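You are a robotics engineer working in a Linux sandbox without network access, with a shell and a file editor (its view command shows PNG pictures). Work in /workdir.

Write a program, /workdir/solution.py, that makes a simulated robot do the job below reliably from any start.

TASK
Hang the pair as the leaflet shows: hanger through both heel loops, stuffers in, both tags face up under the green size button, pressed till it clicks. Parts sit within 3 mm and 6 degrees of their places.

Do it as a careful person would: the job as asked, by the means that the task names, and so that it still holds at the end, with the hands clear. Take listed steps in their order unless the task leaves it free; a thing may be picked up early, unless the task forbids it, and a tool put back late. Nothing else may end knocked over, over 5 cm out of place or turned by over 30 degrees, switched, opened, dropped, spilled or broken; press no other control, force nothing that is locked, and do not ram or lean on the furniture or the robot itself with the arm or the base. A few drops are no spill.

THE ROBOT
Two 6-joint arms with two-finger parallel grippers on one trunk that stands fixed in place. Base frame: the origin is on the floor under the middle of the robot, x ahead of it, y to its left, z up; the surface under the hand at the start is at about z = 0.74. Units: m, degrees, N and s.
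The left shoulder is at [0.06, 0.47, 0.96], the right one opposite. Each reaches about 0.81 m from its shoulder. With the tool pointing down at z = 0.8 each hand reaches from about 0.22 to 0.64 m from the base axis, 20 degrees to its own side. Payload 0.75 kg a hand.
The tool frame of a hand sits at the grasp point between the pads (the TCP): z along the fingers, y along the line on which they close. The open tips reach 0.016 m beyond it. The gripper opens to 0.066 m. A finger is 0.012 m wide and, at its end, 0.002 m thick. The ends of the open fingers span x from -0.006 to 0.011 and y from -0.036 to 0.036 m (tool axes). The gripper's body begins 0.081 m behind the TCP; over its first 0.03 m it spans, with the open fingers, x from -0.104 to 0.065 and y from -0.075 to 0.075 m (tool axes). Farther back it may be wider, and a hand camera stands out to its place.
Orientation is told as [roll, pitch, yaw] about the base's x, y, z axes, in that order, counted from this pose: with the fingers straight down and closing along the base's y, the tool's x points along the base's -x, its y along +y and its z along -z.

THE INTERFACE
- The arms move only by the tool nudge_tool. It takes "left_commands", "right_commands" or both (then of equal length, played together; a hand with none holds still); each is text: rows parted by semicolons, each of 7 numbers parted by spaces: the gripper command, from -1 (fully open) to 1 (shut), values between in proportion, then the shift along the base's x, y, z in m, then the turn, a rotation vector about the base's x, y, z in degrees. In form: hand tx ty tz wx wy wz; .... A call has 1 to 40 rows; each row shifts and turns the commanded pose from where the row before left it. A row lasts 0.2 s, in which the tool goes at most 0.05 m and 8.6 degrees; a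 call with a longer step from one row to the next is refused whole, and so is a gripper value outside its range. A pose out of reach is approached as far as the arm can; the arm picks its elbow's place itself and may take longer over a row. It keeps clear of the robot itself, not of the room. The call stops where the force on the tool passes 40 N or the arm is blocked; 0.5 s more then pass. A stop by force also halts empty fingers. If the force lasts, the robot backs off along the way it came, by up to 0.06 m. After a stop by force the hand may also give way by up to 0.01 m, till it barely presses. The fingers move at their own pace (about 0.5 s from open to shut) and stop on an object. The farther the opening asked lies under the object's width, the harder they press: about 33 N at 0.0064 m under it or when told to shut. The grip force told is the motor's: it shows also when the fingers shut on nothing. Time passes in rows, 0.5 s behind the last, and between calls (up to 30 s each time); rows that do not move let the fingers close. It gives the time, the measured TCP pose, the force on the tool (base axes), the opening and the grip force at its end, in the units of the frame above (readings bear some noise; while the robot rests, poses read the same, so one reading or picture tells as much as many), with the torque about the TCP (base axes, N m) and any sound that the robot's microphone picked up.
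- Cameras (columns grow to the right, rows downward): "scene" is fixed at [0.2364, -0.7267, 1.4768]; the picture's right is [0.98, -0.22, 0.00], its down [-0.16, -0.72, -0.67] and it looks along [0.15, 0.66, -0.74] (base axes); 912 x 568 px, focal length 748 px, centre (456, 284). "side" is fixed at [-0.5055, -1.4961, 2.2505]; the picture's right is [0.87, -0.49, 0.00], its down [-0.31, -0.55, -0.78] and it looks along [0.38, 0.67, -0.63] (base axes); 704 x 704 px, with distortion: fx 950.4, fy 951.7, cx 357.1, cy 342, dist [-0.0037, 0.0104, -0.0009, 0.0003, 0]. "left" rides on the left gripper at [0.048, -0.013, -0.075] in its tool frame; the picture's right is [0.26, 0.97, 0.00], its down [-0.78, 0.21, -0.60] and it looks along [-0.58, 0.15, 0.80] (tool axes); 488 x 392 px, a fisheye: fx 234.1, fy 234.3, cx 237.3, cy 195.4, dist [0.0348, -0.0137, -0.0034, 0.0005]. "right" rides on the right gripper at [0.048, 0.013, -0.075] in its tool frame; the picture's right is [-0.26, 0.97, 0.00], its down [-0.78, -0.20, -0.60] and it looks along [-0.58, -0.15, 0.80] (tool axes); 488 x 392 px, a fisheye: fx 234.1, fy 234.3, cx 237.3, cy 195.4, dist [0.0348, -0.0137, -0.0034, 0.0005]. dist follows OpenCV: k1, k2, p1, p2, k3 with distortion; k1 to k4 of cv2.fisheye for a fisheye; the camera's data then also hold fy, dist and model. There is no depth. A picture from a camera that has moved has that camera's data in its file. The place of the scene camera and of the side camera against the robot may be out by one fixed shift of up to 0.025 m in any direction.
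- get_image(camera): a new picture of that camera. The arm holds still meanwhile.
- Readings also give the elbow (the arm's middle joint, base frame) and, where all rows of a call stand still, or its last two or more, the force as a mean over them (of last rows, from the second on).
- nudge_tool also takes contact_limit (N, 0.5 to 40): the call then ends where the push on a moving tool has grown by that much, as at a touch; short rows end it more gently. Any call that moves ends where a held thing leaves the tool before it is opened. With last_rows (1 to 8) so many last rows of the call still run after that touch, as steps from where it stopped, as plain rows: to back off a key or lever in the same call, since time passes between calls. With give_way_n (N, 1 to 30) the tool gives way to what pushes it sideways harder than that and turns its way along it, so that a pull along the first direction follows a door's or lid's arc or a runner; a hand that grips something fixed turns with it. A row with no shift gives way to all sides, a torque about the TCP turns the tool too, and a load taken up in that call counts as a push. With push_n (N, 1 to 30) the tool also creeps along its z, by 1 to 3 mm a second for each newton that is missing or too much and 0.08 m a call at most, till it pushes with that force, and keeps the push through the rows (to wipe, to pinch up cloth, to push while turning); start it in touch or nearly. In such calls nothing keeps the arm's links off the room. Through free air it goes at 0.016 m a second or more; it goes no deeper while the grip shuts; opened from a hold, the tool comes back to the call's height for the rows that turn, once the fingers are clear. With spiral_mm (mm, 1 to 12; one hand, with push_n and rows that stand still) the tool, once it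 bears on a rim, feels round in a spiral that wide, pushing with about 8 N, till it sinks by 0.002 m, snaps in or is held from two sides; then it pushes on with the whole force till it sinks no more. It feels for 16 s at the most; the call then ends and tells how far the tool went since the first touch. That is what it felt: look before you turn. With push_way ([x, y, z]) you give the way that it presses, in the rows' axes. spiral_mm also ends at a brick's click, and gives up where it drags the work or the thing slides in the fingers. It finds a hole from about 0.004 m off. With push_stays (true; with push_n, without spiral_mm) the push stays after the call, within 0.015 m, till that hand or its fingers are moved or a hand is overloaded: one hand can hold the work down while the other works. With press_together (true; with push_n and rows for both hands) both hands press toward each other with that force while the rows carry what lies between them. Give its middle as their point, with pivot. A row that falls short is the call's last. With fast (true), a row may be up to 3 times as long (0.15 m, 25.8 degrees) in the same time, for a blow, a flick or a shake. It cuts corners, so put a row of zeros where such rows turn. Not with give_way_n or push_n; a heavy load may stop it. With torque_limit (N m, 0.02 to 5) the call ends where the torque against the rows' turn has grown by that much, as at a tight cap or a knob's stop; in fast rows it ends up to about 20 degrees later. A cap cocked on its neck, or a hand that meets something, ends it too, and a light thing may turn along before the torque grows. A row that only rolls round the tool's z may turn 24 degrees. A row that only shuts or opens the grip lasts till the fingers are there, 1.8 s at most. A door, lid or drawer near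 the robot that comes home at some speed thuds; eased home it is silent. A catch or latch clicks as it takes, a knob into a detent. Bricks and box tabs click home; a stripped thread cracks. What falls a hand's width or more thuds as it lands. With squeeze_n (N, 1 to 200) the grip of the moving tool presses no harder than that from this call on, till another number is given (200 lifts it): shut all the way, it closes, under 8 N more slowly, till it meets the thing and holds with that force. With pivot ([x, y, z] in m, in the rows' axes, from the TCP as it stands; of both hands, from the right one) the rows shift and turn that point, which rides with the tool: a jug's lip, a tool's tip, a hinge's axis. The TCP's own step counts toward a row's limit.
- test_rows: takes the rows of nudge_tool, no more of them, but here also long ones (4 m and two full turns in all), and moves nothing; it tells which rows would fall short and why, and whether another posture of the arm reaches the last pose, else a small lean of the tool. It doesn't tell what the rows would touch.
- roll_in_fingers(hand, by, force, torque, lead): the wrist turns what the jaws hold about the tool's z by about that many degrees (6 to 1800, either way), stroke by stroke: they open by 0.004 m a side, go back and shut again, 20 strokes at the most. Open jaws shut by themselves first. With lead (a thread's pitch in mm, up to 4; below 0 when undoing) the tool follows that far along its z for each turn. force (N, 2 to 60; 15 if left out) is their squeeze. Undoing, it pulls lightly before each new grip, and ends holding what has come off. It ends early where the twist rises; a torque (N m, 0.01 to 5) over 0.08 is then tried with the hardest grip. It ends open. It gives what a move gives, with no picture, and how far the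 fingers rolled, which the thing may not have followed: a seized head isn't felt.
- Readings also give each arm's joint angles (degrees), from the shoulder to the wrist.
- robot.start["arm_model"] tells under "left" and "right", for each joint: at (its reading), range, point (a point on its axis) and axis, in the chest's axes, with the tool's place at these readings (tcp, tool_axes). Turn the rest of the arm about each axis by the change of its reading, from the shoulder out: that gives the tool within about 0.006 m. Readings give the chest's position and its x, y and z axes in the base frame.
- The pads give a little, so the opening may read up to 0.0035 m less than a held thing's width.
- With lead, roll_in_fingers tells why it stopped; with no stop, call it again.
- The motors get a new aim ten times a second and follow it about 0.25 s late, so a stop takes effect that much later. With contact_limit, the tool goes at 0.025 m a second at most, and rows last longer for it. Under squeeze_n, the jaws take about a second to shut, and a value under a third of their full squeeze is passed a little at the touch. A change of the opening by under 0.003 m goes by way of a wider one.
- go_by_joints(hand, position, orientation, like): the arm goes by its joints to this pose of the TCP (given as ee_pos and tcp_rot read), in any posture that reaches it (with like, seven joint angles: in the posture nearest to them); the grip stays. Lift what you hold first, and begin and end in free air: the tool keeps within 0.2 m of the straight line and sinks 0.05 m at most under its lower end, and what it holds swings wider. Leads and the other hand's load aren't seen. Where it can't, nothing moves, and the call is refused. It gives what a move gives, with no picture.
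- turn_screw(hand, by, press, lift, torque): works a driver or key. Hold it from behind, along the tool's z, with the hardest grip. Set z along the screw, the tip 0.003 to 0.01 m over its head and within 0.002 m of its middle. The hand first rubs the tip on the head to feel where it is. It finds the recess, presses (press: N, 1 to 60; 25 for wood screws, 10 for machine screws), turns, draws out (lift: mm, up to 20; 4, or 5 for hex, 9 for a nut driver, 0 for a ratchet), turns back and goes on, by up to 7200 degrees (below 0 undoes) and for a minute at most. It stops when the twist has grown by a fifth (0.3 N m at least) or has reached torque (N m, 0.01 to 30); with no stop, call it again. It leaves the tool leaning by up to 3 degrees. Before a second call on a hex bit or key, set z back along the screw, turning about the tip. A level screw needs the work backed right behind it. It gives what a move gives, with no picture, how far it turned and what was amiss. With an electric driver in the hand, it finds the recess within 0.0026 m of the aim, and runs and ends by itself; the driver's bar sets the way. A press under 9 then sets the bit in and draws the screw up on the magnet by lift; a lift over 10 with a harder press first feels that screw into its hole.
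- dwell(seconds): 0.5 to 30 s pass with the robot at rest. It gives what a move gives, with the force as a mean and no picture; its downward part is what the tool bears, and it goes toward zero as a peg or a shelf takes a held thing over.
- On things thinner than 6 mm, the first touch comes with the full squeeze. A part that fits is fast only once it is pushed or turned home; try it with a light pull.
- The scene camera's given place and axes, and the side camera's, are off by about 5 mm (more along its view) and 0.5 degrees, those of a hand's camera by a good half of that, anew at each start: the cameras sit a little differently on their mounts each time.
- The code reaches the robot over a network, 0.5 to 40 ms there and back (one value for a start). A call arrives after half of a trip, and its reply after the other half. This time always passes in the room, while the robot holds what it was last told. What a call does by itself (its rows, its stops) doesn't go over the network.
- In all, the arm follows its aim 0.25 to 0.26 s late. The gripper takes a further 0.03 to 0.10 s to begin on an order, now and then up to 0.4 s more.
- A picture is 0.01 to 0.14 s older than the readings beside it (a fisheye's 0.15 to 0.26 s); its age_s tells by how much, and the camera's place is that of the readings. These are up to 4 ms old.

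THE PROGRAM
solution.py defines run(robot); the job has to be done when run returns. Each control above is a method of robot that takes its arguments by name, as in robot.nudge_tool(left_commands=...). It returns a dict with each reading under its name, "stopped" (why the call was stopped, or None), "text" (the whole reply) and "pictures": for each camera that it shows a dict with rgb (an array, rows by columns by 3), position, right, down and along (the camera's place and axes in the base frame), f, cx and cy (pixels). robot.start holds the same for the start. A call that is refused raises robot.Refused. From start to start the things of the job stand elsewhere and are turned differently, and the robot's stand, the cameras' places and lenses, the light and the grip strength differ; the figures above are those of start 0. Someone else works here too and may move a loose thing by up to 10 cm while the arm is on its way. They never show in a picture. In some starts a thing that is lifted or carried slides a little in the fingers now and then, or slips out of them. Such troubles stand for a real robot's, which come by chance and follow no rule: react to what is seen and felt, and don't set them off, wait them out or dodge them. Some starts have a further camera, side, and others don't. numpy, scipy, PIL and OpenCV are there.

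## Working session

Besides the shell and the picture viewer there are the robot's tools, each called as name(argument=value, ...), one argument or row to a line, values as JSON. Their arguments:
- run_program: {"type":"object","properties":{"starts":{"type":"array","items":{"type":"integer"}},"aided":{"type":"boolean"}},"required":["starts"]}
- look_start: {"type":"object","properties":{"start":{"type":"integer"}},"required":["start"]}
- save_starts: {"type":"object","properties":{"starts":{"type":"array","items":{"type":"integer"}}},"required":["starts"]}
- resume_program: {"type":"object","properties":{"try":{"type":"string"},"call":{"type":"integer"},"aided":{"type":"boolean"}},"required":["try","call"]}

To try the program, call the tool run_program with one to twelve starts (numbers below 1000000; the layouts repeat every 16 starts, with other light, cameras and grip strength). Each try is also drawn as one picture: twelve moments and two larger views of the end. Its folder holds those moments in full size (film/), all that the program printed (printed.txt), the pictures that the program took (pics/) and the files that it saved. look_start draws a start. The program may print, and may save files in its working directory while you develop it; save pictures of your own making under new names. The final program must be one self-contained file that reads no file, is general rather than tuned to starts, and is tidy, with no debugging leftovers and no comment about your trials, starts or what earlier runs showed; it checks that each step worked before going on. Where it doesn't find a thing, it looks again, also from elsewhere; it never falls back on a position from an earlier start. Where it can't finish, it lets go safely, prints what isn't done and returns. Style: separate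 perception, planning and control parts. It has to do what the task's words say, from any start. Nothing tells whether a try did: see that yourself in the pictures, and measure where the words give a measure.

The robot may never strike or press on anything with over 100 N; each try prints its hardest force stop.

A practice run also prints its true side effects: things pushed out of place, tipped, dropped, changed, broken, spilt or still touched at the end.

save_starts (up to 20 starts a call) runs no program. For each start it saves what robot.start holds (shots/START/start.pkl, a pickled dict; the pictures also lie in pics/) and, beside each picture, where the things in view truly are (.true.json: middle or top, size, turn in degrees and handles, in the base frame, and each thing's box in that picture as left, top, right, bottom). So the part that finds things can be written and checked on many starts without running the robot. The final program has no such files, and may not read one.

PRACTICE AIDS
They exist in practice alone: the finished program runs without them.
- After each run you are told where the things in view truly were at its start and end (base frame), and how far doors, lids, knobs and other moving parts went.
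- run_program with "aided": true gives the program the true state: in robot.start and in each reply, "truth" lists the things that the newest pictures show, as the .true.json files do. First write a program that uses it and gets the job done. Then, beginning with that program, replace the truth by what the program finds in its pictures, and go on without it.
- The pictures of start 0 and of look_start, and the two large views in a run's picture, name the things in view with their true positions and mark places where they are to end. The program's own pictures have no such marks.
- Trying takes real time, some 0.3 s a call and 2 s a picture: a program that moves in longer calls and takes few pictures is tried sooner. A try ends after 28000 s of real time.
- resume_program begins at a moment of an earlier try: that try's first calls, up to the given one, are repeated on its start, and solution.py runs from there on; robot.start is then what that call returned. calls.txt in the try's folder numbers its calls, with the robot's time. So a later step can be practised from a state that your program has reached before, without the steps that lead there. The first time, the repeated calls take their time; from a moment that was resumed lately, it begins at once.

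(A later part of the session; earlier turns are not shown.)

```bash
cd /workdir && cat src/80_job.py
```

```text
# ======================================================================================
# Control: the job
# ======================================================================================

@dataclass
class Handling:
    """How a kind of part is handled; in newtons, millimetres and degrees."""
    squeeze: float
    spot: tuple             # the spot of the part whose place counts
    size: float             # turns count as they show this far from the spot
    drop: float = 0.0       # the height over its place at which it is let go
    slack: float = 1.0      # how much higher or lower will do
    tolerance: float = 1.0  # how exactly it is led in
    accuracy: float = 1.2   # how exactly it is held before it is let go
    limit: float = 2.4      # how exactly it has to lie then
    lean: float = 0.0       # how far it is tipped back on its way in, so that a toe does not drag


HANDLING = {HANGER: Handling(25, (0, 0, 0), 30, slack=2),
            BUTTON: Handling(25, (0, 0, 0), 20),
            STUFFER: Handling(12, (0, 0, 15), 30, drop=3.4, slack=1.5, tolerance=1.5, accuracy=0.9, limit=2.6),
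            **dict.fromkeys(SHOES, Handling(25, (40, 0, 55), 50, drop=1, tolerance=1.5, accuracy=1.1, limit=1.8,
                                            lean=3)),
            **dict.fromkeys(TAGS, Handling(12, (0, 0, 0), 25, drop=0.5, slack=5))}


class Job:
    """Works through the leaflet, looking after every move."""

    MOST_TRIES, MOST_CORRECTIONS = 16, 3
    ASKED_LIMIT, WIDEST_LIMIT = 3, 7

    def __init__(self, robot):
        self.robot, self.scene = robot, Scene(robot.start)
        self.arms = {hand: Arm(robot, self.scene, hand) for hand in HANDS}
        self.fixed_cameras = [name for name in self.scene.cameras if name not in HANDS]
        self.steps = leaflet_steps()
        self.planner = Planner(self.scene, self.steps)
        self.grasp = self.origin = self.hand_origin = None
        self.has_dropped = False

    # ---- looking ----

    def look(self, camera, *watched):
        picture = Picture(self.robot.get_image(camera=camera)["pictures"][camera])
        return self.scene.take_in(camera, picture, watched)

    def audit(self, camera, *watched, trusted=False):
        """Takes a picture.  A loose thing that seems gone from its place, or a watched one that shows
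        badly and is not trusted, is checked with the fixed cameras, and looked for anew unless they
        show it there."""
        sightings = self.look(camera, *watched)
        doubted = [thing for thing, sighting in sightings.items() if self.planner.is_loose(thing)
                   and (sighting.refuted or thing in watched and not (trusted or sighting.good or sighting.hidden))]
        others = [other for other in self.fixed_cameras if other != camera]
        for other in others:
            second = self.look(other) if doubted else {}
            doubted = [thing for thing in doubted if thing not in second or not second[thing].good]
        self.discover(doubted, others + [camera])
        return sightings

    def missing(self):
        """The things that are not found, but for those that lie on such a one."""
        return [thing for thing in self.scene.things
                if not thing.found and (thing.parent is None or thing.parent.found)]

    def discover(self, things, cameras):
        for thing in things:
            if self.scene.discover(thing, cameras) and thing.kind in SHOES:
                for camera in cameras:
                    self.weigh_side(camera, thing)

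    def weigh_side(self, camera, shoe):
        if not any(step.thing for step in self.steps if step.kind in SHOES):
            self.scene.weigh_side(camera, shoe)

    def survey(self):
        """Finds the things on a rough map of the table, which aligns the cameras for a true one."""
        cameras = self.fixed_cameras + list(HANDS)
        for camera in cameras:
            self.scene.take_in(camera, Picture(self.robot.start["pictures"][camera]))
        self.scene.map_table(cameras)
        self.discover(self.missing(), cameras)
        self.scene.table = TableMap()
        self.scene.map_table(cameras)
        for arm in self.arms.values():
            arm.hold_still()
        self.look_round()
        self.scene.map_table(self.fixed_cameras)

    def look_round(self):
        """Clears the fixed cameras' view and looks in their pictures for what is missing."""
        for arm in self.arms.values():
            self.park(arm)
        for camera in self.fixed_cameras:
            self.look(camera)
        self.discover(self.missing(), self.fixed_cameras)

    def inspect(self):
        """Looks whether a part that fell has struck others, and finds those anew."""
        self.has_dropped = False
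        self.look_round()
        parts = [thing for thing in self.scene.things if thing.found and thing.kind in GRASPS]
        looks = [self.look(camera, *parts) for camera in self.fixed_cameras]
        self.discover([part for part in parts if any(sightings[part].refuted for sightings in looks)
                       and not any(sightings[part].good for sightings in looks)], self.fixed_cameras)

    def look_over(self, spot):
        """Brings a hand's camera over a spot of the table, if one gets there, and looks for what is
        missing.  Returns that camera or None."""
        for hand in HANDS if spot[1] > 0 else HANDS[::-1]:
            arm = self.arms[hand]
            pose = lookout_pose(arm.tool, spot)
            if pose is not None and spot[0] > DECK_EDGE and free_path(self.scene, arm.tool, pose) is not None:
                self.give_way_to(arm)
                arm.travel(pose)
                self.audit(hand)
                self.discover(self.missing(), [hand])
                self.scene.map_table([hand])
                return hand
        return None

    def search(self, thing):
        """Looks for a thing from ever more places, first where it was last seen."""
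        last = thing.middle[:2]
        spots = [np.array([x, y]) for x in (0.3, 0.55) for y in (0.0, -0.3, 0.3, -0.55, 0.55)]
        thing.sought = True
        self.look_round()
        for spot in [last] + sorted(spots, key=lambda spot: np.linalg.norm(spot - last)):
            if not thing.found:
                self.look_over(spot)

    def find_missing(self, step):
        """Seeks what a step needs, and once whatever else is missing, as it may be in the way."""
        for thing in self.missing():
            needed = any(part.kind in (JIG, step.kind) for part in [thing] + self.scene.riders(thing))
            if not thing.found and (needed or not thing.sought):
                self.search(thing)

    # ---- moving ----

    def is_parked(self, arm):
        return arm.distance_to(parking_pose(arm.tool)) < 0.04

    def park(self, arm):
        if not self.is_parked(arm):
            arm.travel(parking_pose(arm.tool))

    def give_way_to(self, arm):
        for other in self.arms.values():
            if other is not arm:
                self.park(other)

    def steer(self, arm, aim, tolerance, check, focus=ON_FINGERTIPS):
        """Moves and looks in turns until the tool is at the pose that aim() gives."""
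        for patience in (1, 1.15, 1.3, 1.6, 2, 2.5):
            is_free = arm.reach(aim(), 0.8 * patience * tolerance, focus)
            check()
            if arm.distance_to(aim(), focus) < patience * tolerance:
                return
            if not is_free:
                break
        raise Setback("the %s hand does not get to its place" % arm.hand)

    # ---- picking ----

    def pick(self, arm, thing, grasp):
        kind, planned = thing.kind, {other: other.pose for other in self.scene.things if other.found}
        seen = []

        def aim(height):
            return lambda: raised(thing.pose @ grasp.pose, height)

        def check():
            seen.append(self.audit(arm.hand, thing, trusted=any(seen))[thing].good)
            for other, pose in planned.items():
                distance, turn, tilt = Goal(None, pose).miss(other)
                if not other.found or distance > 0.02 or max(turn, tilt) > 15 * DEG:
                    raise Surprise("the %s has moved" % other.name)

        above = apply(thing.pose, kind.hull)[:, 2].max() - apply(thing.pose @ grasp.pose, FINGERTIP)[2]
        arm.grip = 1 - 2 * grasp.opening / FULL_GAP
        arm.travel(aim(above + 0.04)())
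        thing.loosen(0.2 * thing.leeway() * (thing.parent is None))
        check()
        if not any(seen):
            arm.reach(aim(above + 0.02)(), 3 * MM)
            check()
        if not any(seen):
            self.find_fallen(arm, thing, thing.jolted())
            raise Setback("the hand's camera does not make out the %s" % thing.name)
        if kind in SHOES:
            self.weigh_side(arm.hand, thing)
            if thing.kind is not kind:
                raise Surprise("this is the other shoe")
        elif thing.may_be_reversed and (kind is BUTTON or kind is STUFFER and thing.has_toppled):
            if self.scene.weigh_ends(arm.hand, thing):
                raise Surprise("the %s lies the other way round" % thing.name)
        self.steer(arm, aim(min(above, 0.022) + 8 * MM), 1.8 * MM, check)
        self.steer(arm, aim(0), 1.2 * MM, check)
        if grasp.on_surface:
            arm.push_down(6)
        arm.shut(HANDLING[kind].squeeze)
        arm.held_gap = arm.tool.gap
        if abs(arm.tool.gap - grasp.width + 1.5 * MM) > 2.6 * MM + 0.08 * grasp.width:
            arm.open_to(grasp.opening)
            raise Setback("the grip on the %s is amiss" % thing.name)
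        self.grasp, self.origin, self.hand_origin = grasp, Goal(thing.parent, thing.local), arm.tool.pose
        thing.attach(arm.tool)
        thing.loosen(0.1 * thing.leeway())
        self.check_load(arm, thing)

    def check_load(self, arm, thing):
        """Measures how the part now sits in the fingers."""
        thing.loosen(0.003 * thing.leeway())
        if not arm.has_lost_its_load():
            sighting = self.look(arm.hand, thing)[thing]
            if sighting.convincing:
                return
            arm.shut(HANDLING[thing.kind].squeeze)
        if arm.has_lost_its_load() or not self.scene.refind_load(arm.tool, sighting.fit.merit) and sighting.refuted:
            raise Slip("the %s has slipped" % thing.name)

    # ---- placing ----

    def aim_on_the_way(self, thing, goal, shift):
        """Where the tool must be for a held part to be at a shift of a goal's approach."""
        return goal.off(shift) @ frame((0, 0, 0), rot_y(-HANDLING[thing.kind].lean * DEG)) @ inverse(thing.local)

    def bring(self, arm, thing, goal, check):
        """Leads a held part in by its approach and down to its place."""
        handling = HANDLING[thing.kind]
        focus = Focus(apply(thing.local, np.array(handling.spot) * MM), handling.size * MM)
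        tolerance, accuracy = np.array((handling.tolerance, handling.accuracy) if goal.base else (2, 2)) * MM
        leg = goal.leg_of(thing)
        if leg is None:
            arm.rise(0.025)
            check()
            arm.travel(self.aim_on_the_way(thing, goal, goal.approach[0]))
            check()
            slide, turn, tilt = Goal(arm.tool, inverse(self.grasp.pose)).miss(thing)
            has_slid = slide > 4 * MM or max(turn, tilt) > 5 * DEG
            if has_slid and np.isinf(self.planner.placing_cost(thing, goal.track())).any():
                raise Slip("the %s sits too crooked in the fingers" % thing.name)
        for shift in goal.approach[leg or 1:]:
            self.steer(arm, lambda: self.aim_on_the_way(thing, goal, shift), tolerance, check, focus)
        arm.reach(goal.off(handling.drop * MM * UP) @ inverse(thing.local), 0.7 * accuracy, focus, tries=4, learn=False)
        check()

    def back_out(self, arm, thing, goal):
        """Leads a part that is on its way in back along that way."""
        for shift in goal.approach[goal.leg_of(thing) or 0:0:-1]:
            way = goal.base.pose[:3, :3] @ (shift - goal.shift_of(thing))
            arm.reach(shifted(arm.tool.pose, way), 2 * MM, tries=3)

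    def put(self, arm, thing, goal):
        """Brings a part to its place, anew until it sits well.  A stuffer does not follow a shoe that it nudges."""
        handling, hanger = HANDLING[thing.kind], self.scene.one(HANGER)
        presses, touched = thing.kind is BUTTON and goal.base, hanger if thing.kind in SHOES else goal.base
        if thing.kind is STUFFER and goal.base:
            goal = goal.fixed_to(self.scene.one(JIG))

        def check():
            if goal.base and thing is not hanger:
                self.scene.jostle(touched)
            self.check_load(arm, thing)

        for allowed in ((handling.accuracy if goal.base else 3) + np.array([0, 0.2, 0.5, 0.8, 1.2])) * MM:
            try:
                self.bring(arm, thing, goal, check)
                offset = goal.offset(thing) - handling.drop * MM * UP
                if presses:
                    self.press(arm, thing, offset)
                elif np.linalg.norm(offset[:2]) < allowed and abs(offset[2]) < allowed + handling.slack * MM:
                    return
            except Slip:
                raise
            except Setback:
                arm.shut(handling.squeeze)
                check()
            if presses and self.scene.latched:
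                return self.square_up(arm, hanger)
        raise Setback("the %s does not go home" % thing.name)

    def press(self, arm, thing, offset):
        """Presses the button, if it sits on the stud, ever harder until it has clicked."""
        for force in range(8, 33, 6) if offset[2] < 10 * MM or self.scene.latched else ():
            arm.push_down(force)
            if self.scene.latched:
                break
        arm.push_down(0)
        self.check_load(arm, thing)

    def square_up(self, arm, hanger):
        """Turns the hanger, by the button on its stud, to the middle of its play on the pins."""
        for _ in range(6):
            self.scene.jostle(hanger)
            self.look(arm.hand, hanger)
            turn = yaw_of(inverse(self.scene.one(JIG).pose) @ hanger.pose)
            if abs(turn) < DEG:
                break
            turn_back = hanger.pose @ flat(0, 0, 0, -turn) @ inverse(hanger.pose)
            arm.reach(turn_back @ arm.tool.pose, 0, tries=1, learn=False)

    def let_go(self, arm, thing, goal, opening):
        arm.open_to(opening)
        thing.settle(goal.base, goal.local)
        arm.rise(apply(thing.pose, thing.kind.hull)[:, 2].max() - apply(arm.tool.pose, FINGERTIP)[2] + 0.02)
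        sighting = self.look(arm.hand, thing)[thing]
        if not sighting.good and not sighting.hidden:
            self.find_fallen(arm, thing, thing.jolted())

    def carry_out(self, carry, step):
        arm, thing, goal = self.arms[carry.tool.hand], carry.thing, carry.goal
        self.give_way_to(arm)
        self.pick(arm, thing, carry.grasp)
        step.thing = None
        for other in self.steps:
            if other.kind is thing.kind and goal.base is None:
                self.back_out(arm, thing, other.planned_goal(self.scene))
        if thing.kind is BUTTON:
            self.scene.latched = False
        self.put(arm, thing, goal)
        self.let_go(arm, thing, goal, carry.grasp.opening)

    # ---- setbacks ----

    def find_fallen(self, arm, thing, leads):
        """Looks for a part that has not stayed where it was, first at these leads."""
        self.scene.lose(thing)
        thing.leads += leads
        cameras = [arm.hand] + self.fixed_cameras
        for camera in cameras:
            self.look(camera)
        self.discover([thing], cameras)

    def give_up_load(self, arm, thing, places):
        """Opens a hand that holds its part badly or not at all, and looks where that has gone."""
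        leads = [(place.base, place.local) for place in places if np.linalg.norm(place.offset(thing)[:2]) < 0.04]
        arm.open_to(min(FULL_GAP, arm.tool.gap + 0.012))
        self.scene.lose(thing)
        self.has_dropped = True
        arm.rise(0.05)
        arm.open_to(0.05)
        self.find_fallen(arm, thing, leads)

    def unload(self, arm, thing, step):
        """Sets down what a hand still holds: where it is, if that is its place or where it came
        from; else on a free place; else with the hand back where it took hold."""
        arm.shut(HANDLING[thing.kind].squeeze)
        places = [step.goal(self.scene)] * (thing.kind is step.kind) + [self.origin]
        if arm.has_lost_its_load():
            return self.give_up_load(arm, thing, places)
        fast = thing.kind is BUTTON and self.scene.latched
        goal = next((place for place in places if fast or place.miss(thing)[0] < 5 * MM), None)
        if goal is None:
            self.back_out(arm, thing, places[0])
            goal = self.planner.resting_place(thing)
            if goal is None:
                arm.rise(0.025)
                arm.travel(raised(self.hand_origin, 0.04))
                arm.reach(raised(self.hand_origin, 3 * MM), 2 * MM, tries=2, learn=False)
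                return self.give_up_load(arm, thing, places)
            self.bring(arm, thing, goal, lambda: self.look(arm.hand, thing))
        self.let_go(arm, thing, goal, min(FULL_GAP, arm.tool.gap + 0.012))

    def recover(self, step):
        """Gets the hands empty and clear."""
        for arm in self.arms.values():
            for tries_left in (4, 3, 2, 1):
                try:
                    load = self.scene.load_of(arm.tool)
                    if load and tries_left > 1:
                        self.unload(arm, load, step)
                    elif load:
                        self.give_up_load(arm, load, [step.goal(self.scene)])
                    if not self.is_parked(arm):
                        arm.rise(0.04)
                    break
                except Setback:
                    arm.hold_still()

    # ---- the steps ----

    def is_done(self, step):
        """The limit widens once a step has been corrected or later ones are under way."""
        if step.corrections == self.MOST_CORRECTIONS:
            return step.is_within(self.scene, self.WIDEST_LIMIT)
        if any(later.tries for later in self.steps[self.steps.index(step) + 1:]):
            return step.is_within(self.scene, self.ASKED_LIMIT)
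        limit = HANDLING[step.kind].limit
        return step.is_within(self.scene, (limit + self.ASKED_LIMIT) / 2 if step.corrections else limit)

    def next_step(self):
        self.planner.take_stock()
        return next((step for step in self.steps if not self.is_done(step)), None)

    def advance(self, step):
        """Makes one carry toward a step."""
        if self.has_dropped:
            self.inspect()
        self.audit("scene")
        self.find_missing(step)
        if step is not self.next_step():
            return
        things = [thing for thing in self.planner.candidates(step) if thing.found]
        carry = self.planner.next_carry(step, things) if things and self.scene.one(JIG).found else None
        if carry is None:
            step.tries += self.MOST_TRIES // 4
            for thing in things:
                self.look_over(thing.middle[:2])
                self.look_over(step.goal(self.scene).pose[:2, 3])
            raise Setback("no hand can bring the %s" % step.kind.name)
        try:
            self.carry_out(carry, step)
        except Setback as setback:
            self.planner.failures += [] if isinstance(setback, Surprise) else [carry]
            raise

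    def work(self):
        """Always turns to the first step that is not done, until none is left or one will not go."""
        while True:
            step = self.next_step()
            if step is None or step.tries >= self.MOST_TRIES:
                return
            is_correction = step.is_within(self.scene, self.WIDEST_LIMIT)
            try:
                self.advance(step)
            except Setback:
                self.recover(step)
            step.tries, step.corrections = step.tries + 1, step.corrections + is_correction

    def do(self):
        for stage in (self.survey, self.work, self.look_round):
            try:
                stage()
            except Setback:
                self.recover(self.steps[0])
        undone = [step.kind.name for step in self.steps if not step.is_within(self.scene, self.ASKED_LIMIT)]
        print("Not done: " + ", ".join(undone) if undone else "The pair is hung.")


def run(robot):
    Job(robot).do()
```

```bash
cd /workdir && cat src/45_detect.py; cat dev/mv.py; cat dev/redisc.py; cat dev/pl.py
```

```text
# ======================================================================================
# Perception: finding things by their colours
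# ======================================================================================

class Grid:
    """Square cells over the part of the table that the arms reach."""

    LOW, HIGH = np.array([0.1, -0.8]), np.array([0.9, 0.8])

    def __init__(self, cell):
        self.cell = cell
        self.shape = tuple(np.round((self.HIGH - self.LOW) / cell).astype(int))

    def centres(self, z):
        return level(self.LOW + (np.argwhere(np.ones(self.shape)) + 0.5) * self.cell, z)

    def index(self, points):
        return tuple(((points[..., axis] - low) / self.cell).clip(0, size - 1).astype(int)
                     for axis, (low, size) in enumerate(zip(self.LOW.tolist(), self.shape)))


SEARCH_GRID, FINE_GRID = Grid(4 * MM), Grid(2 * MM)


def height_map(bodies):
    """The top of bodies, given as (kind, pose), over the fine grid; zero where there is none."""
    heights = np.zeros(FINE_GRID.shape, np.float32)
    for kind, pose in bodies:
        points = apply(pose, kind.skin)
        np.maximum.at(heights, FINE_GRID.index(points), np.float32(points[:, 2]))
    return heights


def label_materials(view, camera):
    """The likeliest material of each pixel, with the colours taken relative to the table's;
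    'unknown' where a body of the view covers it."""
    picture = view.picture
    rows, columns = np.mgrid[1:picture.height:3, 1:picture.width:3]
    pixels = np.c_[columns.ravel(), rows.ravel()]
    rays = picture.rays(pixels)
    depth, material = cast(rays, view.bodies, view.ground)
    covered = (material != MATERIAL["table"]) | ~picture.shows(pixels, 0)
    hits = apply(camera, rays * depth[:, None])
    ahead = ~covered & (np.abs(hits[:, 0] - 0.5) < 0.3) & (np.abs(hits[:, 1]) < 0.6)
    table = PALETTE_FEATURES[MATERIAL["table"]]
    sample = np.vstack([picture.features[rows, columns].reshape(-1, 3)[ahead], table])
    greenest = sample[sample[:, 1] <= np.percentile(sample[:, 1], 35)]
    shade = np.float32([0.55, 1, 1])
    features = (picture.features - np.median(greenest, axis=0) + table).reshape(-1, 3) * shade
    palette = PALETTE_FEATURES[:MATERIAL["unknown"]] * shade
    closeness = features @ palette.T - 0.5 * np.sum(palette ** 2, axis=1)
    labels = np.uint8(np.argmax(closeness, axis=1).reshape(picture.height, picture.width))
    covered = cv2.resize(np.float32(covered.reshape(rows.shape)), labels.shape[::-1])
    labels[covered > 0] = MATERIAL["unknown"]
    return labels


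def labels_at(picture, labels, points):
    """The labels of a picture at points in its camera's frame."""
    pixels = picture.project(points)
    shown = picture.shows(pixels) & (points[:, 2] > 0.03)
    found = np.full(len(points), MATERIAL["unknown"], np.uint8)
    found[shown] = labels[tuple(np.int32(pixels[shown, ::-1] + 0.5).T)]
    return found


def seen_from_above(picture, camera, labels, z):
    """The labels of a picture laid on the level plane at that height."""
    return labels_at(picture, labels, apply(inverse(camera), SEARCH_GRID.centres(z))).reshape(SEARCH_GRID.shape)


def colour_spots(picture, camera, labels, kind, area):
    """Places in an area of the grid where a patch of the kind's colours and size stands out, the
    plainest first."""
    size = np.ptp(kind.mesh.vertices, axis=0)
    laid = seen_from_above(picture, camera, labels, TABLE_Z + 0.6 * size[2])
    mask = np.float32(kind.wears(laid))
    blur = 0.4 * math.sqrt(size[0] * size[1]) / SEARCH_GRID.cell
    response = cv2.GaussianBlur(mask, (0, 0), blur) - cv2.GaussianBlur(mask, (0, 0), 2.5 * blur)
    peaks = area & (response == cv2.dilate(response, np.ones((int(3 * blur) | 1,) * 2))) & (response > 0.08)
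    spots = SEARCH_GRID.centres(TABLE_Z)[peaks.ravel()]
    spots = spots[np.argsort(-response[peaks])]
    return spots[(spots[:, 0] > DECK_EDGE) & (spots[:, 0] < 0.8)]


def poses_at(spot, mesh, stance, period):
    """A mesh in a stance with its middle over a spot, turned in steps small enough for a fit."""
    turns = math.ceil(period * mesh.radius / max(min(0.025, 0.6 * mesh.radius), 0.2 * mesh.radius))
    centred = flat(*-apply(stance, mesh.centre)[:2]) @ stance
    return [flat(*spot[:2], TABLE_Z, yaw) @ centred for yaw in np.arange(turns) * period / turns]


def lowered(kind, pose, heights):
    """The pose in which a part comes to rest on a height map, if it only sinks and tips."""
    points, middle = apply(pose, kind.hull), apply(pose, kind.mesh.centre)
    lifts = np.maximum(heights[FINE_GRID.index(points)], TABLE_Z) - points[:, 2]
    planes = ConvexHull(np.c_[(points - middle)[:, :2], lifts]).equations
    planes = planes[planes[:, 2] > 0.01]
    *normal, offset = planes[np.argmax(planes[:, 3] / planes[:, 2])]
    return frame(middle - UP * offset / normal[2], rot(np.cross(UP, normal))) @ frame(-middle) @ pose


def landings(kind, spot, heights):
    """Poses near a spot in which a part may lie on top of other things, or lean on them."""
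    steps = np.linspace(-0.1, 0.1, 9 if kind.mesh.radius > 0.05 else 13)
    level_poses = [pose for shift in itertools.product(steps, steps) for stance in kind.stances()
                   for pose in poses_at(spot[:2] + shift, kind.mesh, *stance)]
    rested = [(pose, lowered(kind, pose, heights)) for pose in level_poses]
    return [rest for pose, rest in rested if np.abs(rest - pose).max() > 2 * MM and tilt_of(rest @ inverse(pose)) < 0.7]


def fit_near(view, camera, mesh, roughness, poses, sigma):
    """The best fit of a mesh that lies near one of these poses, by deviations in the room's axes."""
    fits = [EdgeFit(view, mesh, inverse(camera) @ pose, spread_about(frame(mesh.centre, pose[:3, :3].T), sigma),
                    roughness).search() for pose in poses]
    fits.sort(key=lambda fit: -fit.merit)
    return max((fit.refine() for fit in fits[:4 + len(fits) // 12]), key=lambda fit: fit.merit)


class TableMap:
    """Which cells of the table have been seen bare, and for each viewpoint which lay behind
    something strange."""

    TALLEST = 0.3

    def __init__(self):
        self.bare = np.zeros(SEARCH_GRID.shape, bool)
        self.plain = np.ones(SEARCH_GRID.shape, bool)
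        self.strange = []

    def add(self, picture, camera, labels):
        laid = seen_from_above(picture, camera, labels, TABLE_Z)
        bare = np.isin(laid, [MATERIAL[name] for name in ("table", "green", "lit green")])
        self.bare |= cv2.erode(np.uint8(bare), np.ones((3, 3))) > 0
        self.strange.append((camera[:3, 3], np.uint8(~bare & (laid != MATERIAL["unknown"]))))
        self._mark_plain()

    def explain(self, points):
        """What lay behind a known body, given by its points, is strange no more."""
        for eye, cells in self.strange:
            shadow = eye + (points - eye) * (eye[2] - TABLE_Z) / np.maximum(eye[2] - points[:, 2:], 0.01)
            outline = cv2.convexHull(np.c_[SEARCH_GRID.index(shadow)[::-1]].astype(np.int32))
            cv2.fillConvexPoly(cells, outline, 0)
            cv2.polylines(cells, [outline], True, 0, 3)
        self._mark_plain()

    def _mark_plain(self):
        self.plain = (cv2.dilate(np.uint8(self.support()), np.ones((11, 11))) > 0) & (self.heights() == TABLE_Z)

    def support(self):
        """The cells that belong to the table's top."""
        if not self.bare.any():
            return self.bare
        _, patches, stats, _ = cv2.connectedComponentsWithStats(np.uint8(self.bare))
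        cells = np.argwhere(patches == 1 + np.argmax(stats[1:, cv2.CC_STAT_AREA]))
        return cv2.fillConvexPoly(np.zeros(self.bare.shape, np.uint8), cv2.convexHull(cells[:, ::-1]), 1) > 0

    def heights(self):
        """A cautious height for whatever else stands on the table or behind it."""
        beyond_edge = np.maximum.accumulate(self.support(), axis=0)
        strange = np.any([cells for _, cells in self.strange], axis=0)
        blocked = cv2.morphologyEx(np.uint8(strange & ~self.bare & beyond_edge), cv2.MORPH_OPEN, np.ones((5, 5)))
        _, patches, stats, _ = cv2.connectedComponentsWithStats(blocked)
        tall = np.minimum(self.TALLEST, 2 * SEARCH_GRID.cell * np.sqrt(stats[:, cv2.CC_STAT_AREA]))
        return TABLE_Z + np.where(patches > 0, tall[patches], 0)


# mv.py RUN:PIC[o] ... raw (or overlay) pictures in a sheet
from cmp import *
ims=[]; W,H=610,490
for a in sys.argv[1:]:
    run,i=a.split(':'); sc,d,pic=restore(run,int(i.rstrip('o'))); s=min(W/pic.width,H/pic.height)
    im=overlay(sc,d['camera'],s) if i.endswith('o') else cv2.resize(pic.rgb,None,fx=s,fy=s,interpolation=cv2.INTER_CUBIC)
    c=np.zeros((H,W,3),np.uint8); c[:im.shape[0],:im.shape[1]]=im[:H,:W]; cv2.putText(c,a[-12:],(5,20),0,.6,(255,255,255),2); ims.append(c)
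n=min(3,len(ims)) if len(ims)!=4 else 2
while len(ims)%n: ims.append(0*ims[0])
cv2.imwrite('/workdir/v/o.png',np.vstack([np.hstack(ims[k:k+n]) for k in range(0,len(ims),n)])[...,::-1])
# redisc.py: replay every 'discover' of a moved/fallen thing in the given runs with the present code
from cmp import *
import re
def replay(run, verbose=False):
    L=open(f'/workdir/runs/{run}/log.txt').read().split('\n'); last={}; lastpic=0; out=[]
    for k,l in enumerate(L):
        m=re.search(r'pic (\d+) call \d+ (\w+)',l)
        if m: last[m.group(2)]=lastpic=int(m.group(1))
        m=re.search(r"discover (.*) (\[.*\]) (True|False) \[(.*)\] (\S+) tilt (\S+)",l)
        if m and m.group(3)=="True" and lastpic>2 and float(l.split()[0])>30 and 'pic' in L[k-1]:
            name,cams=m.group(1),eval(m.group(2)); old=np.array(m.group(4).split(),float)
            if not all(c in last for c in cams): continue
            sc=restore(run,lastpic)[0]
            for c in cams:
                d=pickle.load(open(f'/workdir/runs/{run}/st/{last[c]:03d}.pkl','rb')); data=dict(d['data']); data['rgb']=cv2.imdecode(data['rgb'],1); sc.pictures[c]=Picture(data)
            cand=[t for t in sc.things if t.name==name]
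            t=min(cand,key=lambda t:np.linalg.norm(t.pose[:3,3]/MM-old)+(0 if not t.found else 20))
            if not t.found: t.leads=[(t.parent,t.local)]
            if verbose:
                ev=sc.evidence
                def e2(thing,mesh,cameras):
                    r=ev(thing,mesh,cameras); ss=[sc.match(n,sc.view(n),thing,mesh,thing.kind.roughness).fit for n in cameras]
                    print('    cand',np.round(thing.pose[:3,3]/MM),np.round(r,1),[(round(f.score,2),round(f.surprise)) for f in ss]); return r
                sc.evidence=e2
            r=sc.discover(t,cams)
            print(run,l.split()[0],name,cams,'was',m.group(3),old,m.group(5),m.group(6),'now',r,np.round(t.pose[:3,3]/MM),'%.0f'%(yaw_of(t.pose)/DEG),'%.0f'%(tilt_of(t.pose)/DEG),flush=True)
if __name__=='__main__':
    for run in sys.argv[1:]: replay(os.path.basename(run), bool(os.environ.get('V')))
# pl.py RUN PIC name [flip] : next carries for a thing, chained
from cmp import *
run,i,name=sys.argv[1],int(sys.argv[2]),sys.argv[3].replace('_',' ')
sc=restore(run,i)[0] if run!='rum' else loadscene(pickle.load(open('/tmp/rum.pkl','rb')))
steps=leaflet_steps(); pl=Planner(sc,steps); pl.take_stock()
t=[t for t in sc.things if t.name==name and pl.is_loose(t)][0]
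if len(sys.argv)>4: t.reset(t.pose@t.kind.reversal(),np.zeros(6))
step=[s for s in steps if s.kind is t.kind and s.thing is None][0]
for k in range(5):
    t0=time.time()
    c=pl.next_carry(step,[t]) if step.base is None or step.base.thing else pl.put_aside(t)
    if c is None: print('none',time.time()-t0); break
    T=c.grasp.pose; P=c.thing.pose
    print(c.thing.name,c.tool.hand,'final' if c.goal.base else 'aside','tip',np.round(apply(T,FINGERTIP)/MM),'w',c.grasp.width/MM,'lean pick %.0f put %.0f'%(180-tilt_of(P@T)/DEG,180-tilt_of(c.goal.pose@T)/DEG),'cost %.1f'%c.cost,'from',np.round(c.thing.middle/MM),'%.0f'%(tilt_of(P)/DEG),'to',np.round(c.goal.pose[:3,3]/MM),'%.0f'%(tilt_of(c.goal.pose)/DEG),'%.1fs'%(time.time()-t0))
    if c.goal.base: break
    c.thing.reset(c.goal.pose,np.zeros(6))
```

```bash
cd /workdir && ls runs | grep 041; grep -n "discover\|carry\|DROP\|drop\|Setback\|Slip\|Surprise" runs/041_start2009/log.txt | cut -c1-220 | tail -60
```

```text
036_start1041
041_start2000
041_start2001
041_start2003
041_start2006
041_start2009
041_start2012
1:   0.0   discover jig ['scene', 'side', 'left', 'right'] True [427. -48. 740.] -0 tilt 0
2:   0.0   discover rest ['scene', 'side', 'left', 'right'] True [380. 207. 740.] -2 tilt 0
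3:   0.0   discover left shoe ['scene', 'side', 'left', 'right'] True [ 539. -293.  740.] -35 tilt 0
4:   0.0   discover right shoe ['scene', 'side', 'left', 'right'] True [ 510. -163.  740.] 76 tilt 0
5:   0.0   discover stuffer ['scene', 'side', 'left', 'right'] True [ 548. -475.  740.] 63 tilt 0
6:   0.0   discover stuffer ['scene', 'side', 'left', 'right'] True [395.  36. 740.] 25 tilt 0
7:   0.0   discover green button ['scene', 'side', 'left', 'right'] True [ 422. -152.  740.] -0 tilt 0
8:   0.0   discover yellow button ['scene', 'side', 'left', 'right'] True [522. 229. 740.] -0 tilt 0
9:   0.0   discover red button ['scene', 'side', 'left', 'right'] True [562. 289. 740.] -0 tilt 0
38:  47.2    TEXT TESTDROP row 7 of 22 at [0.4073, 0.1956, 0.866] []
40:  47.9   BRINGFAIL the left arm was stopped: TESTDROP row 7 of 22 at [0.4073, 0.1956, 0.866]
49:  54.3   discover hanger ['left', 'scene', 'side'] False [436. 190. 740.] -3 tilt 0
54:  71.5   discover hanger ['scene', 'side'] False [436. 190. 740.] -3 tilt 0
60:  71.5   discover hanger ['scene', 'side'] False [436. 190. 740.] -3 tilt 0
63:  86.2   discover hanger ['left'] True [411. 252. 763.] -3 tilt 15
102: 134.3   discover right shoe ['scene', 'side', 'right'] True [ 516. -226.  739.] 79 tilt 1
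171: 228.5    TEXT TESTDROP row 17 of 40 at [0.5234, -0.1774, 0.9472] []
173: 229.2   BRINGFAIL the right arm was stopped: TESTDROP row 17 of 40 at [0.5234, -0.1774, 0.9472]
182: 236.4   discover right shoe ['right', 'scene', 'side'] True [ 554. -221.  740.] 104 tilt 1
295: 366.0    TEXT TESTDROP row 5 of 25 at [0.3878, 0.021, 0.9316] []
297: 366.7   BRINGFAIL the left arm was stopped: TESTDROP row 5 of 25 at [0.3878, 0.021, 0.9316]
306: 374.3   discover stuffer ['left', 'scene', 'side'] True [366.  90. 778.] 27 tilt 115
472: 570.7    TEXT TESTDROP row 13 of 26 at [0.3871, 0.0462, 0.8685] ['heard: thud']
474: 571.5   BRINGFAIL the left arm was stopped: TESTDROP row 13 of 26 at [0.3871, 0.0462, 0.8685]
483: 579.1   discover kraft tag ['left', 'scene', 'side'] True [412.  91. 763.] -30 tilt 1
539: 635.6   discover kraft tag ['side', 'scene'] True [395. 149. 762.] -44 tilt 1
596: 692.9   discover barcode tag ['left', 'scene', 'side'] True [368.  39. 742.] -180 tilt 5
600: 702.3   discover kraft tag ['side', 'scene'] True [389.  85. 759.] -62 tilt 1
655: 783.0   discover barcode tag ['scene', 'side', 'left'] True [401. -59. 813.] 0 tilt 2
656: 783.0   discover kraft tag ['scene', 'side', 'left'] True [391.  55. 747.] -70 tilt 28
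672: 809.8   discover barcode tag ['left', 'scene', 'side'] True [400. -57. 811.] 3 tilt 7
687: 841.0   discover kraft tag ['scene', 'side', 'left'] True [392.  47. 754.] -76 tilt 12
693: 850.1   discover kraft tag ['side', 'scene'] True [412.  69. 748.] -1 tilt 23
```

```bash
cd /workdir && cat src/40_belief.py | sed -n 1,400p
```

```text
# ======================================================================================
# Perception: one Gaussian estimate of arms, cameras and things
# ======================================================================================

def sigmas(shift, turn):
    """Six standard deviations from millimetres and degrees, each one number or three."""
    return np.r_[np.broadcast_to(shift, 3) * MM, np.broadcast_to(turn, 3) * DEG]


def carry(pose):
    """Maps the twist of a frame, in its own axes, to that of a frame fixed to it at this pose."""
    return np.kron(np.eye(2), pose[:3, :3].T) @ lever(pose[:3, 3])


def spread_about(pivot, sigma):
    """The covariance of a frame's twist, from deviations about a pivot pose given in that frame."""
    matrix = carry(inverse(pivot))
    return matrix @ np.diag(np.square(sigma)) @ matrix.T


class Belief:
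    """An error-state Kalman filter over frames; each frame owns six of its slots."""

    def __init__(self):
        self.frames = []
        self.covariance = np.zeros((0, 0))

    def add(self, item, sigma):
        size = len(self.covariance)
        self.covariance = np.pad(self.covariance, (0, 6))
        self.covariance[size:, size:] = np.diag(np.square(sigma))
        self.frames.append(item)
        return slice(size, size + 6)

    def spread(self, rows):
        return rows @ self.covariance @ rows.T

    def observe(self, rows, information, pull, noise):
        """Takes in evidence on the twist rows @ error, which is itself off by the noise."""
        cross = self.covariance @ rows.T
        gain = cross @ np.linalg.inv(np.eye(len(rows)) + information @ (rows @ cross + noise))
        self.covariance = self.covariance - gain @ information @ cross.T
        self.covariance = (self.covariance + self.covariance.T) / 2
        error = gain @ pull
        for item in self.frames:
            item.correct(error[item.slots])

    def fade(self, slots, keep, sigma):
        """Scales what is known of some slots by keep and adds fresh noise."""
        keep = np.broadcast_to(keep, 6)
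        self.covariance[slots] *= keep[:, None]
        self.covariance[:, slots] *= keep
        self.covariance[slots, slots] += np.diag(np.square(sigma))


class Frame:
    """A pose relative to a parent (None for the room), with its error in its own axes."""

    def __init__(self, belief, local, sigma, parent=None):
        self.belief, self.local, self.parent = belief, local, parent
        self.slots = belief.add(self, sigma)

    @property
    def pose(self):
        return self.local if self.parent is None else self.parent.pose @ self.local

    def correct(self, error):
        self.local = self.local @ frame(error[:3], rot(error[3:]))

    def rows(self):
        """The frame's twist for each slot of the belief."""
        rows = np.zeros((6, len(self.belief.covariance)))
        rows[:, self.slots] = np.eye(6)
        return rows if self.parent is None else rows + carry(self.local) @ self.parent.rows()

    def rows_from(self, other):
        """The same for its twist against another frame."""
        if other is None:
            return self.rows()
        return self.rows() - carry(inverse(other.pose) @ self.pose) @ other.rows()

    def loosen(self, spread):
        self.belief.covariance[self.slots, self.slots] += spread

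    def reset(self, local, sigma, parent=None):
        self.local, self.parent = local, parent
        self.belief.fade(self.slots, 0.0, sigma)

    def attach(self, parent):
        """From now on the frame moves with this parent."""
        change = np.eye(len(self.belief.covariance))
        change[self.slots] = self.rows_from(parent)
        self.belief.covariance = self.belief.spread(change)
        self.local = self.pose if parent is None else inverse(parent.pose) @ self.pose
        self.parent = parent


class Joints(Frame):
    """The tool's pose by the joint readings and the estimated offsets of the joints."""

    def __init__(self, belief, linkage, readings):
        super().__init__(belief, None, np.array([1.0, 1.2, 1.5, 3.0, 3.0, 3.0]) * DEG)
        self.linkage, self.readings, self.offsets = linkage, readings, np.zeros(6)

    @property
    def pose(self):
        return self.linkage.forward(self.readings + self.offsets)

    def correct(self, error):
        self.offsets = self.offsets + error

    def rows(self):
        rows = np.zeros((6, len(self.belief.covariance)))
        rows[:, self.slots] = (np.kron(np.eye(2), self.pose[:3, :3].T)
                               @ self.linkage.jacobian(self.readings + self.offsets))
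        return rows


class Tool(Frame):
    """A hand's true pose: that of its joints, and a small error that changes with the posture."""

    SIGMA = sigmas(1.6, 0.45)

    def __init__(self, belief, hand, reply):
        self.hand, self.linkage = hand, Linkage(hand)
        self.joints = Joints(belief, self.linkage, self.linkage.solve(read_pose(reply, hand)))
        super().__init__(belief, np.eye(4), self.SIGMA, self.joints)
        self.gap = reply[hand + "_finger_gap"]
        self.camera = Frame(belief, camera_mount(hand), sigmas(3.0, 0.25), self)
        self.finger_looks = self.finger_fits = 0

    def read(self, pose):
        """Takes a new reading of the tool's pose."""
        readings = self.linkage.solve(pose)
        keep = math.exp(-np.linalg.norm(readings - self.joints.readings) / (60 * DEG))
        self.joints.readings = readings
        self.local = frame(keep * self.local[:3, 3], rot(keep * rotvec(self.local[:3, :3])))
        self.belief.fade(self.slots, keep, self.SIGMA * math.sqrt(1 - keep * keep))

    def readings_for(self, poses):
        """What the joints will read when the tool truly is at these poses."""
        return self.linkage.solve(poses @ inverse(self.local)) - self.joints.offsets

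    def pose_at(self, readings):
        return self.linkage.forward(readings + self.joints.offsets) @ self.local

    def fingers(self, meshes):
        """The fingers as bodies in the tool frame."""
        return [(mesh, frame((0, side * self.gap / 2, 0))) for mesh, side in zip(meshes, (-1, 1))]


class Thing(Frame):
    """A part in the room.  It is `found` while the pictures bear its pose out; once lost, it is
    first looked for at its `leads`, each a parent and a pose on it, and then `sought` all over.
    After a fall it `may_be_reversed`, head for foot.  A shoe's `leftness` is the evidence on its side."""

    def __init__(self, belief, kind):
        super().__init__(belief, np.eye(4), np.zeros(6))
        self.kind, self.found, self.leftness = kind, False, 0.0
        self.leads, self.sought, self.may_be_reversed = [], False, False

    @property
    def name(self):
        return self.kind.name

    @property
    def held(self):
        return isinstance(self.parent, Tool)

    @property
    def has_toppled(self):
        return tilt_of(self.pose) > 55 * DEG

    @property
    def middle(self):
        return apply(self.pose, self.kind.mesh.centre)

    def leeway(self):
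        """The covariance of what may happen to it between two looks: a slide or a push."""
        if self.held:
            return spread_about(inverse(self.local) @ frame(FINGERTIP), sigmas((3, 0.8, 3), (2, 5, 2)))
        return self.level_spread(sigmas((5, 5, 0.5), (0.8, 0.8, 6)))

    def level_spread(self, sigma):
        """The covariance of deviations that are told about its middle in the room's axes."""
        return spread_about(frame(self.kind.mesh.centre, self.pose[:3, :3].T), sigma)

    def jolted(self):
        """Leads for a thing that may have been jolted: in its place, higher up, or tipped some way."""
        middle = frame(self.kind.mesh.centre)
        tips = [middle @ frame((0, 0, 0), rot(18 * DEG * np.array(axis))) @ inverse(middle)
                for axis in ((0, 0, 0), (1, 0, 0), (-1, 0, 0), (0, 1, 0), (0, -1, 0))]
        return [(self.parent, self.local)] + [(self.parent, raised(self.local @ tip, 8 * MM)) for tip in tips]

    def settle(self, parent, stance):
        """The thing has been let go, and lies on its parent as high and as tilted as the stance.
        A stuffer may rock sideways in its shoe."""
        self.attach(parent)
        self.local = settled(self.local, stance @ flat(0, 0, 0, yaw_of(inverse(stance) @ self.local)))
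        self.loosen(self.level_spread(sigmas((0.7, 0.7, 0.3), (0.5, 0.5, 1))))
        if self.kind is STUFFER and parent:
            self.loosen(np.diag(sigmas(0, (1.8, 0, 0)) ** 2))
```

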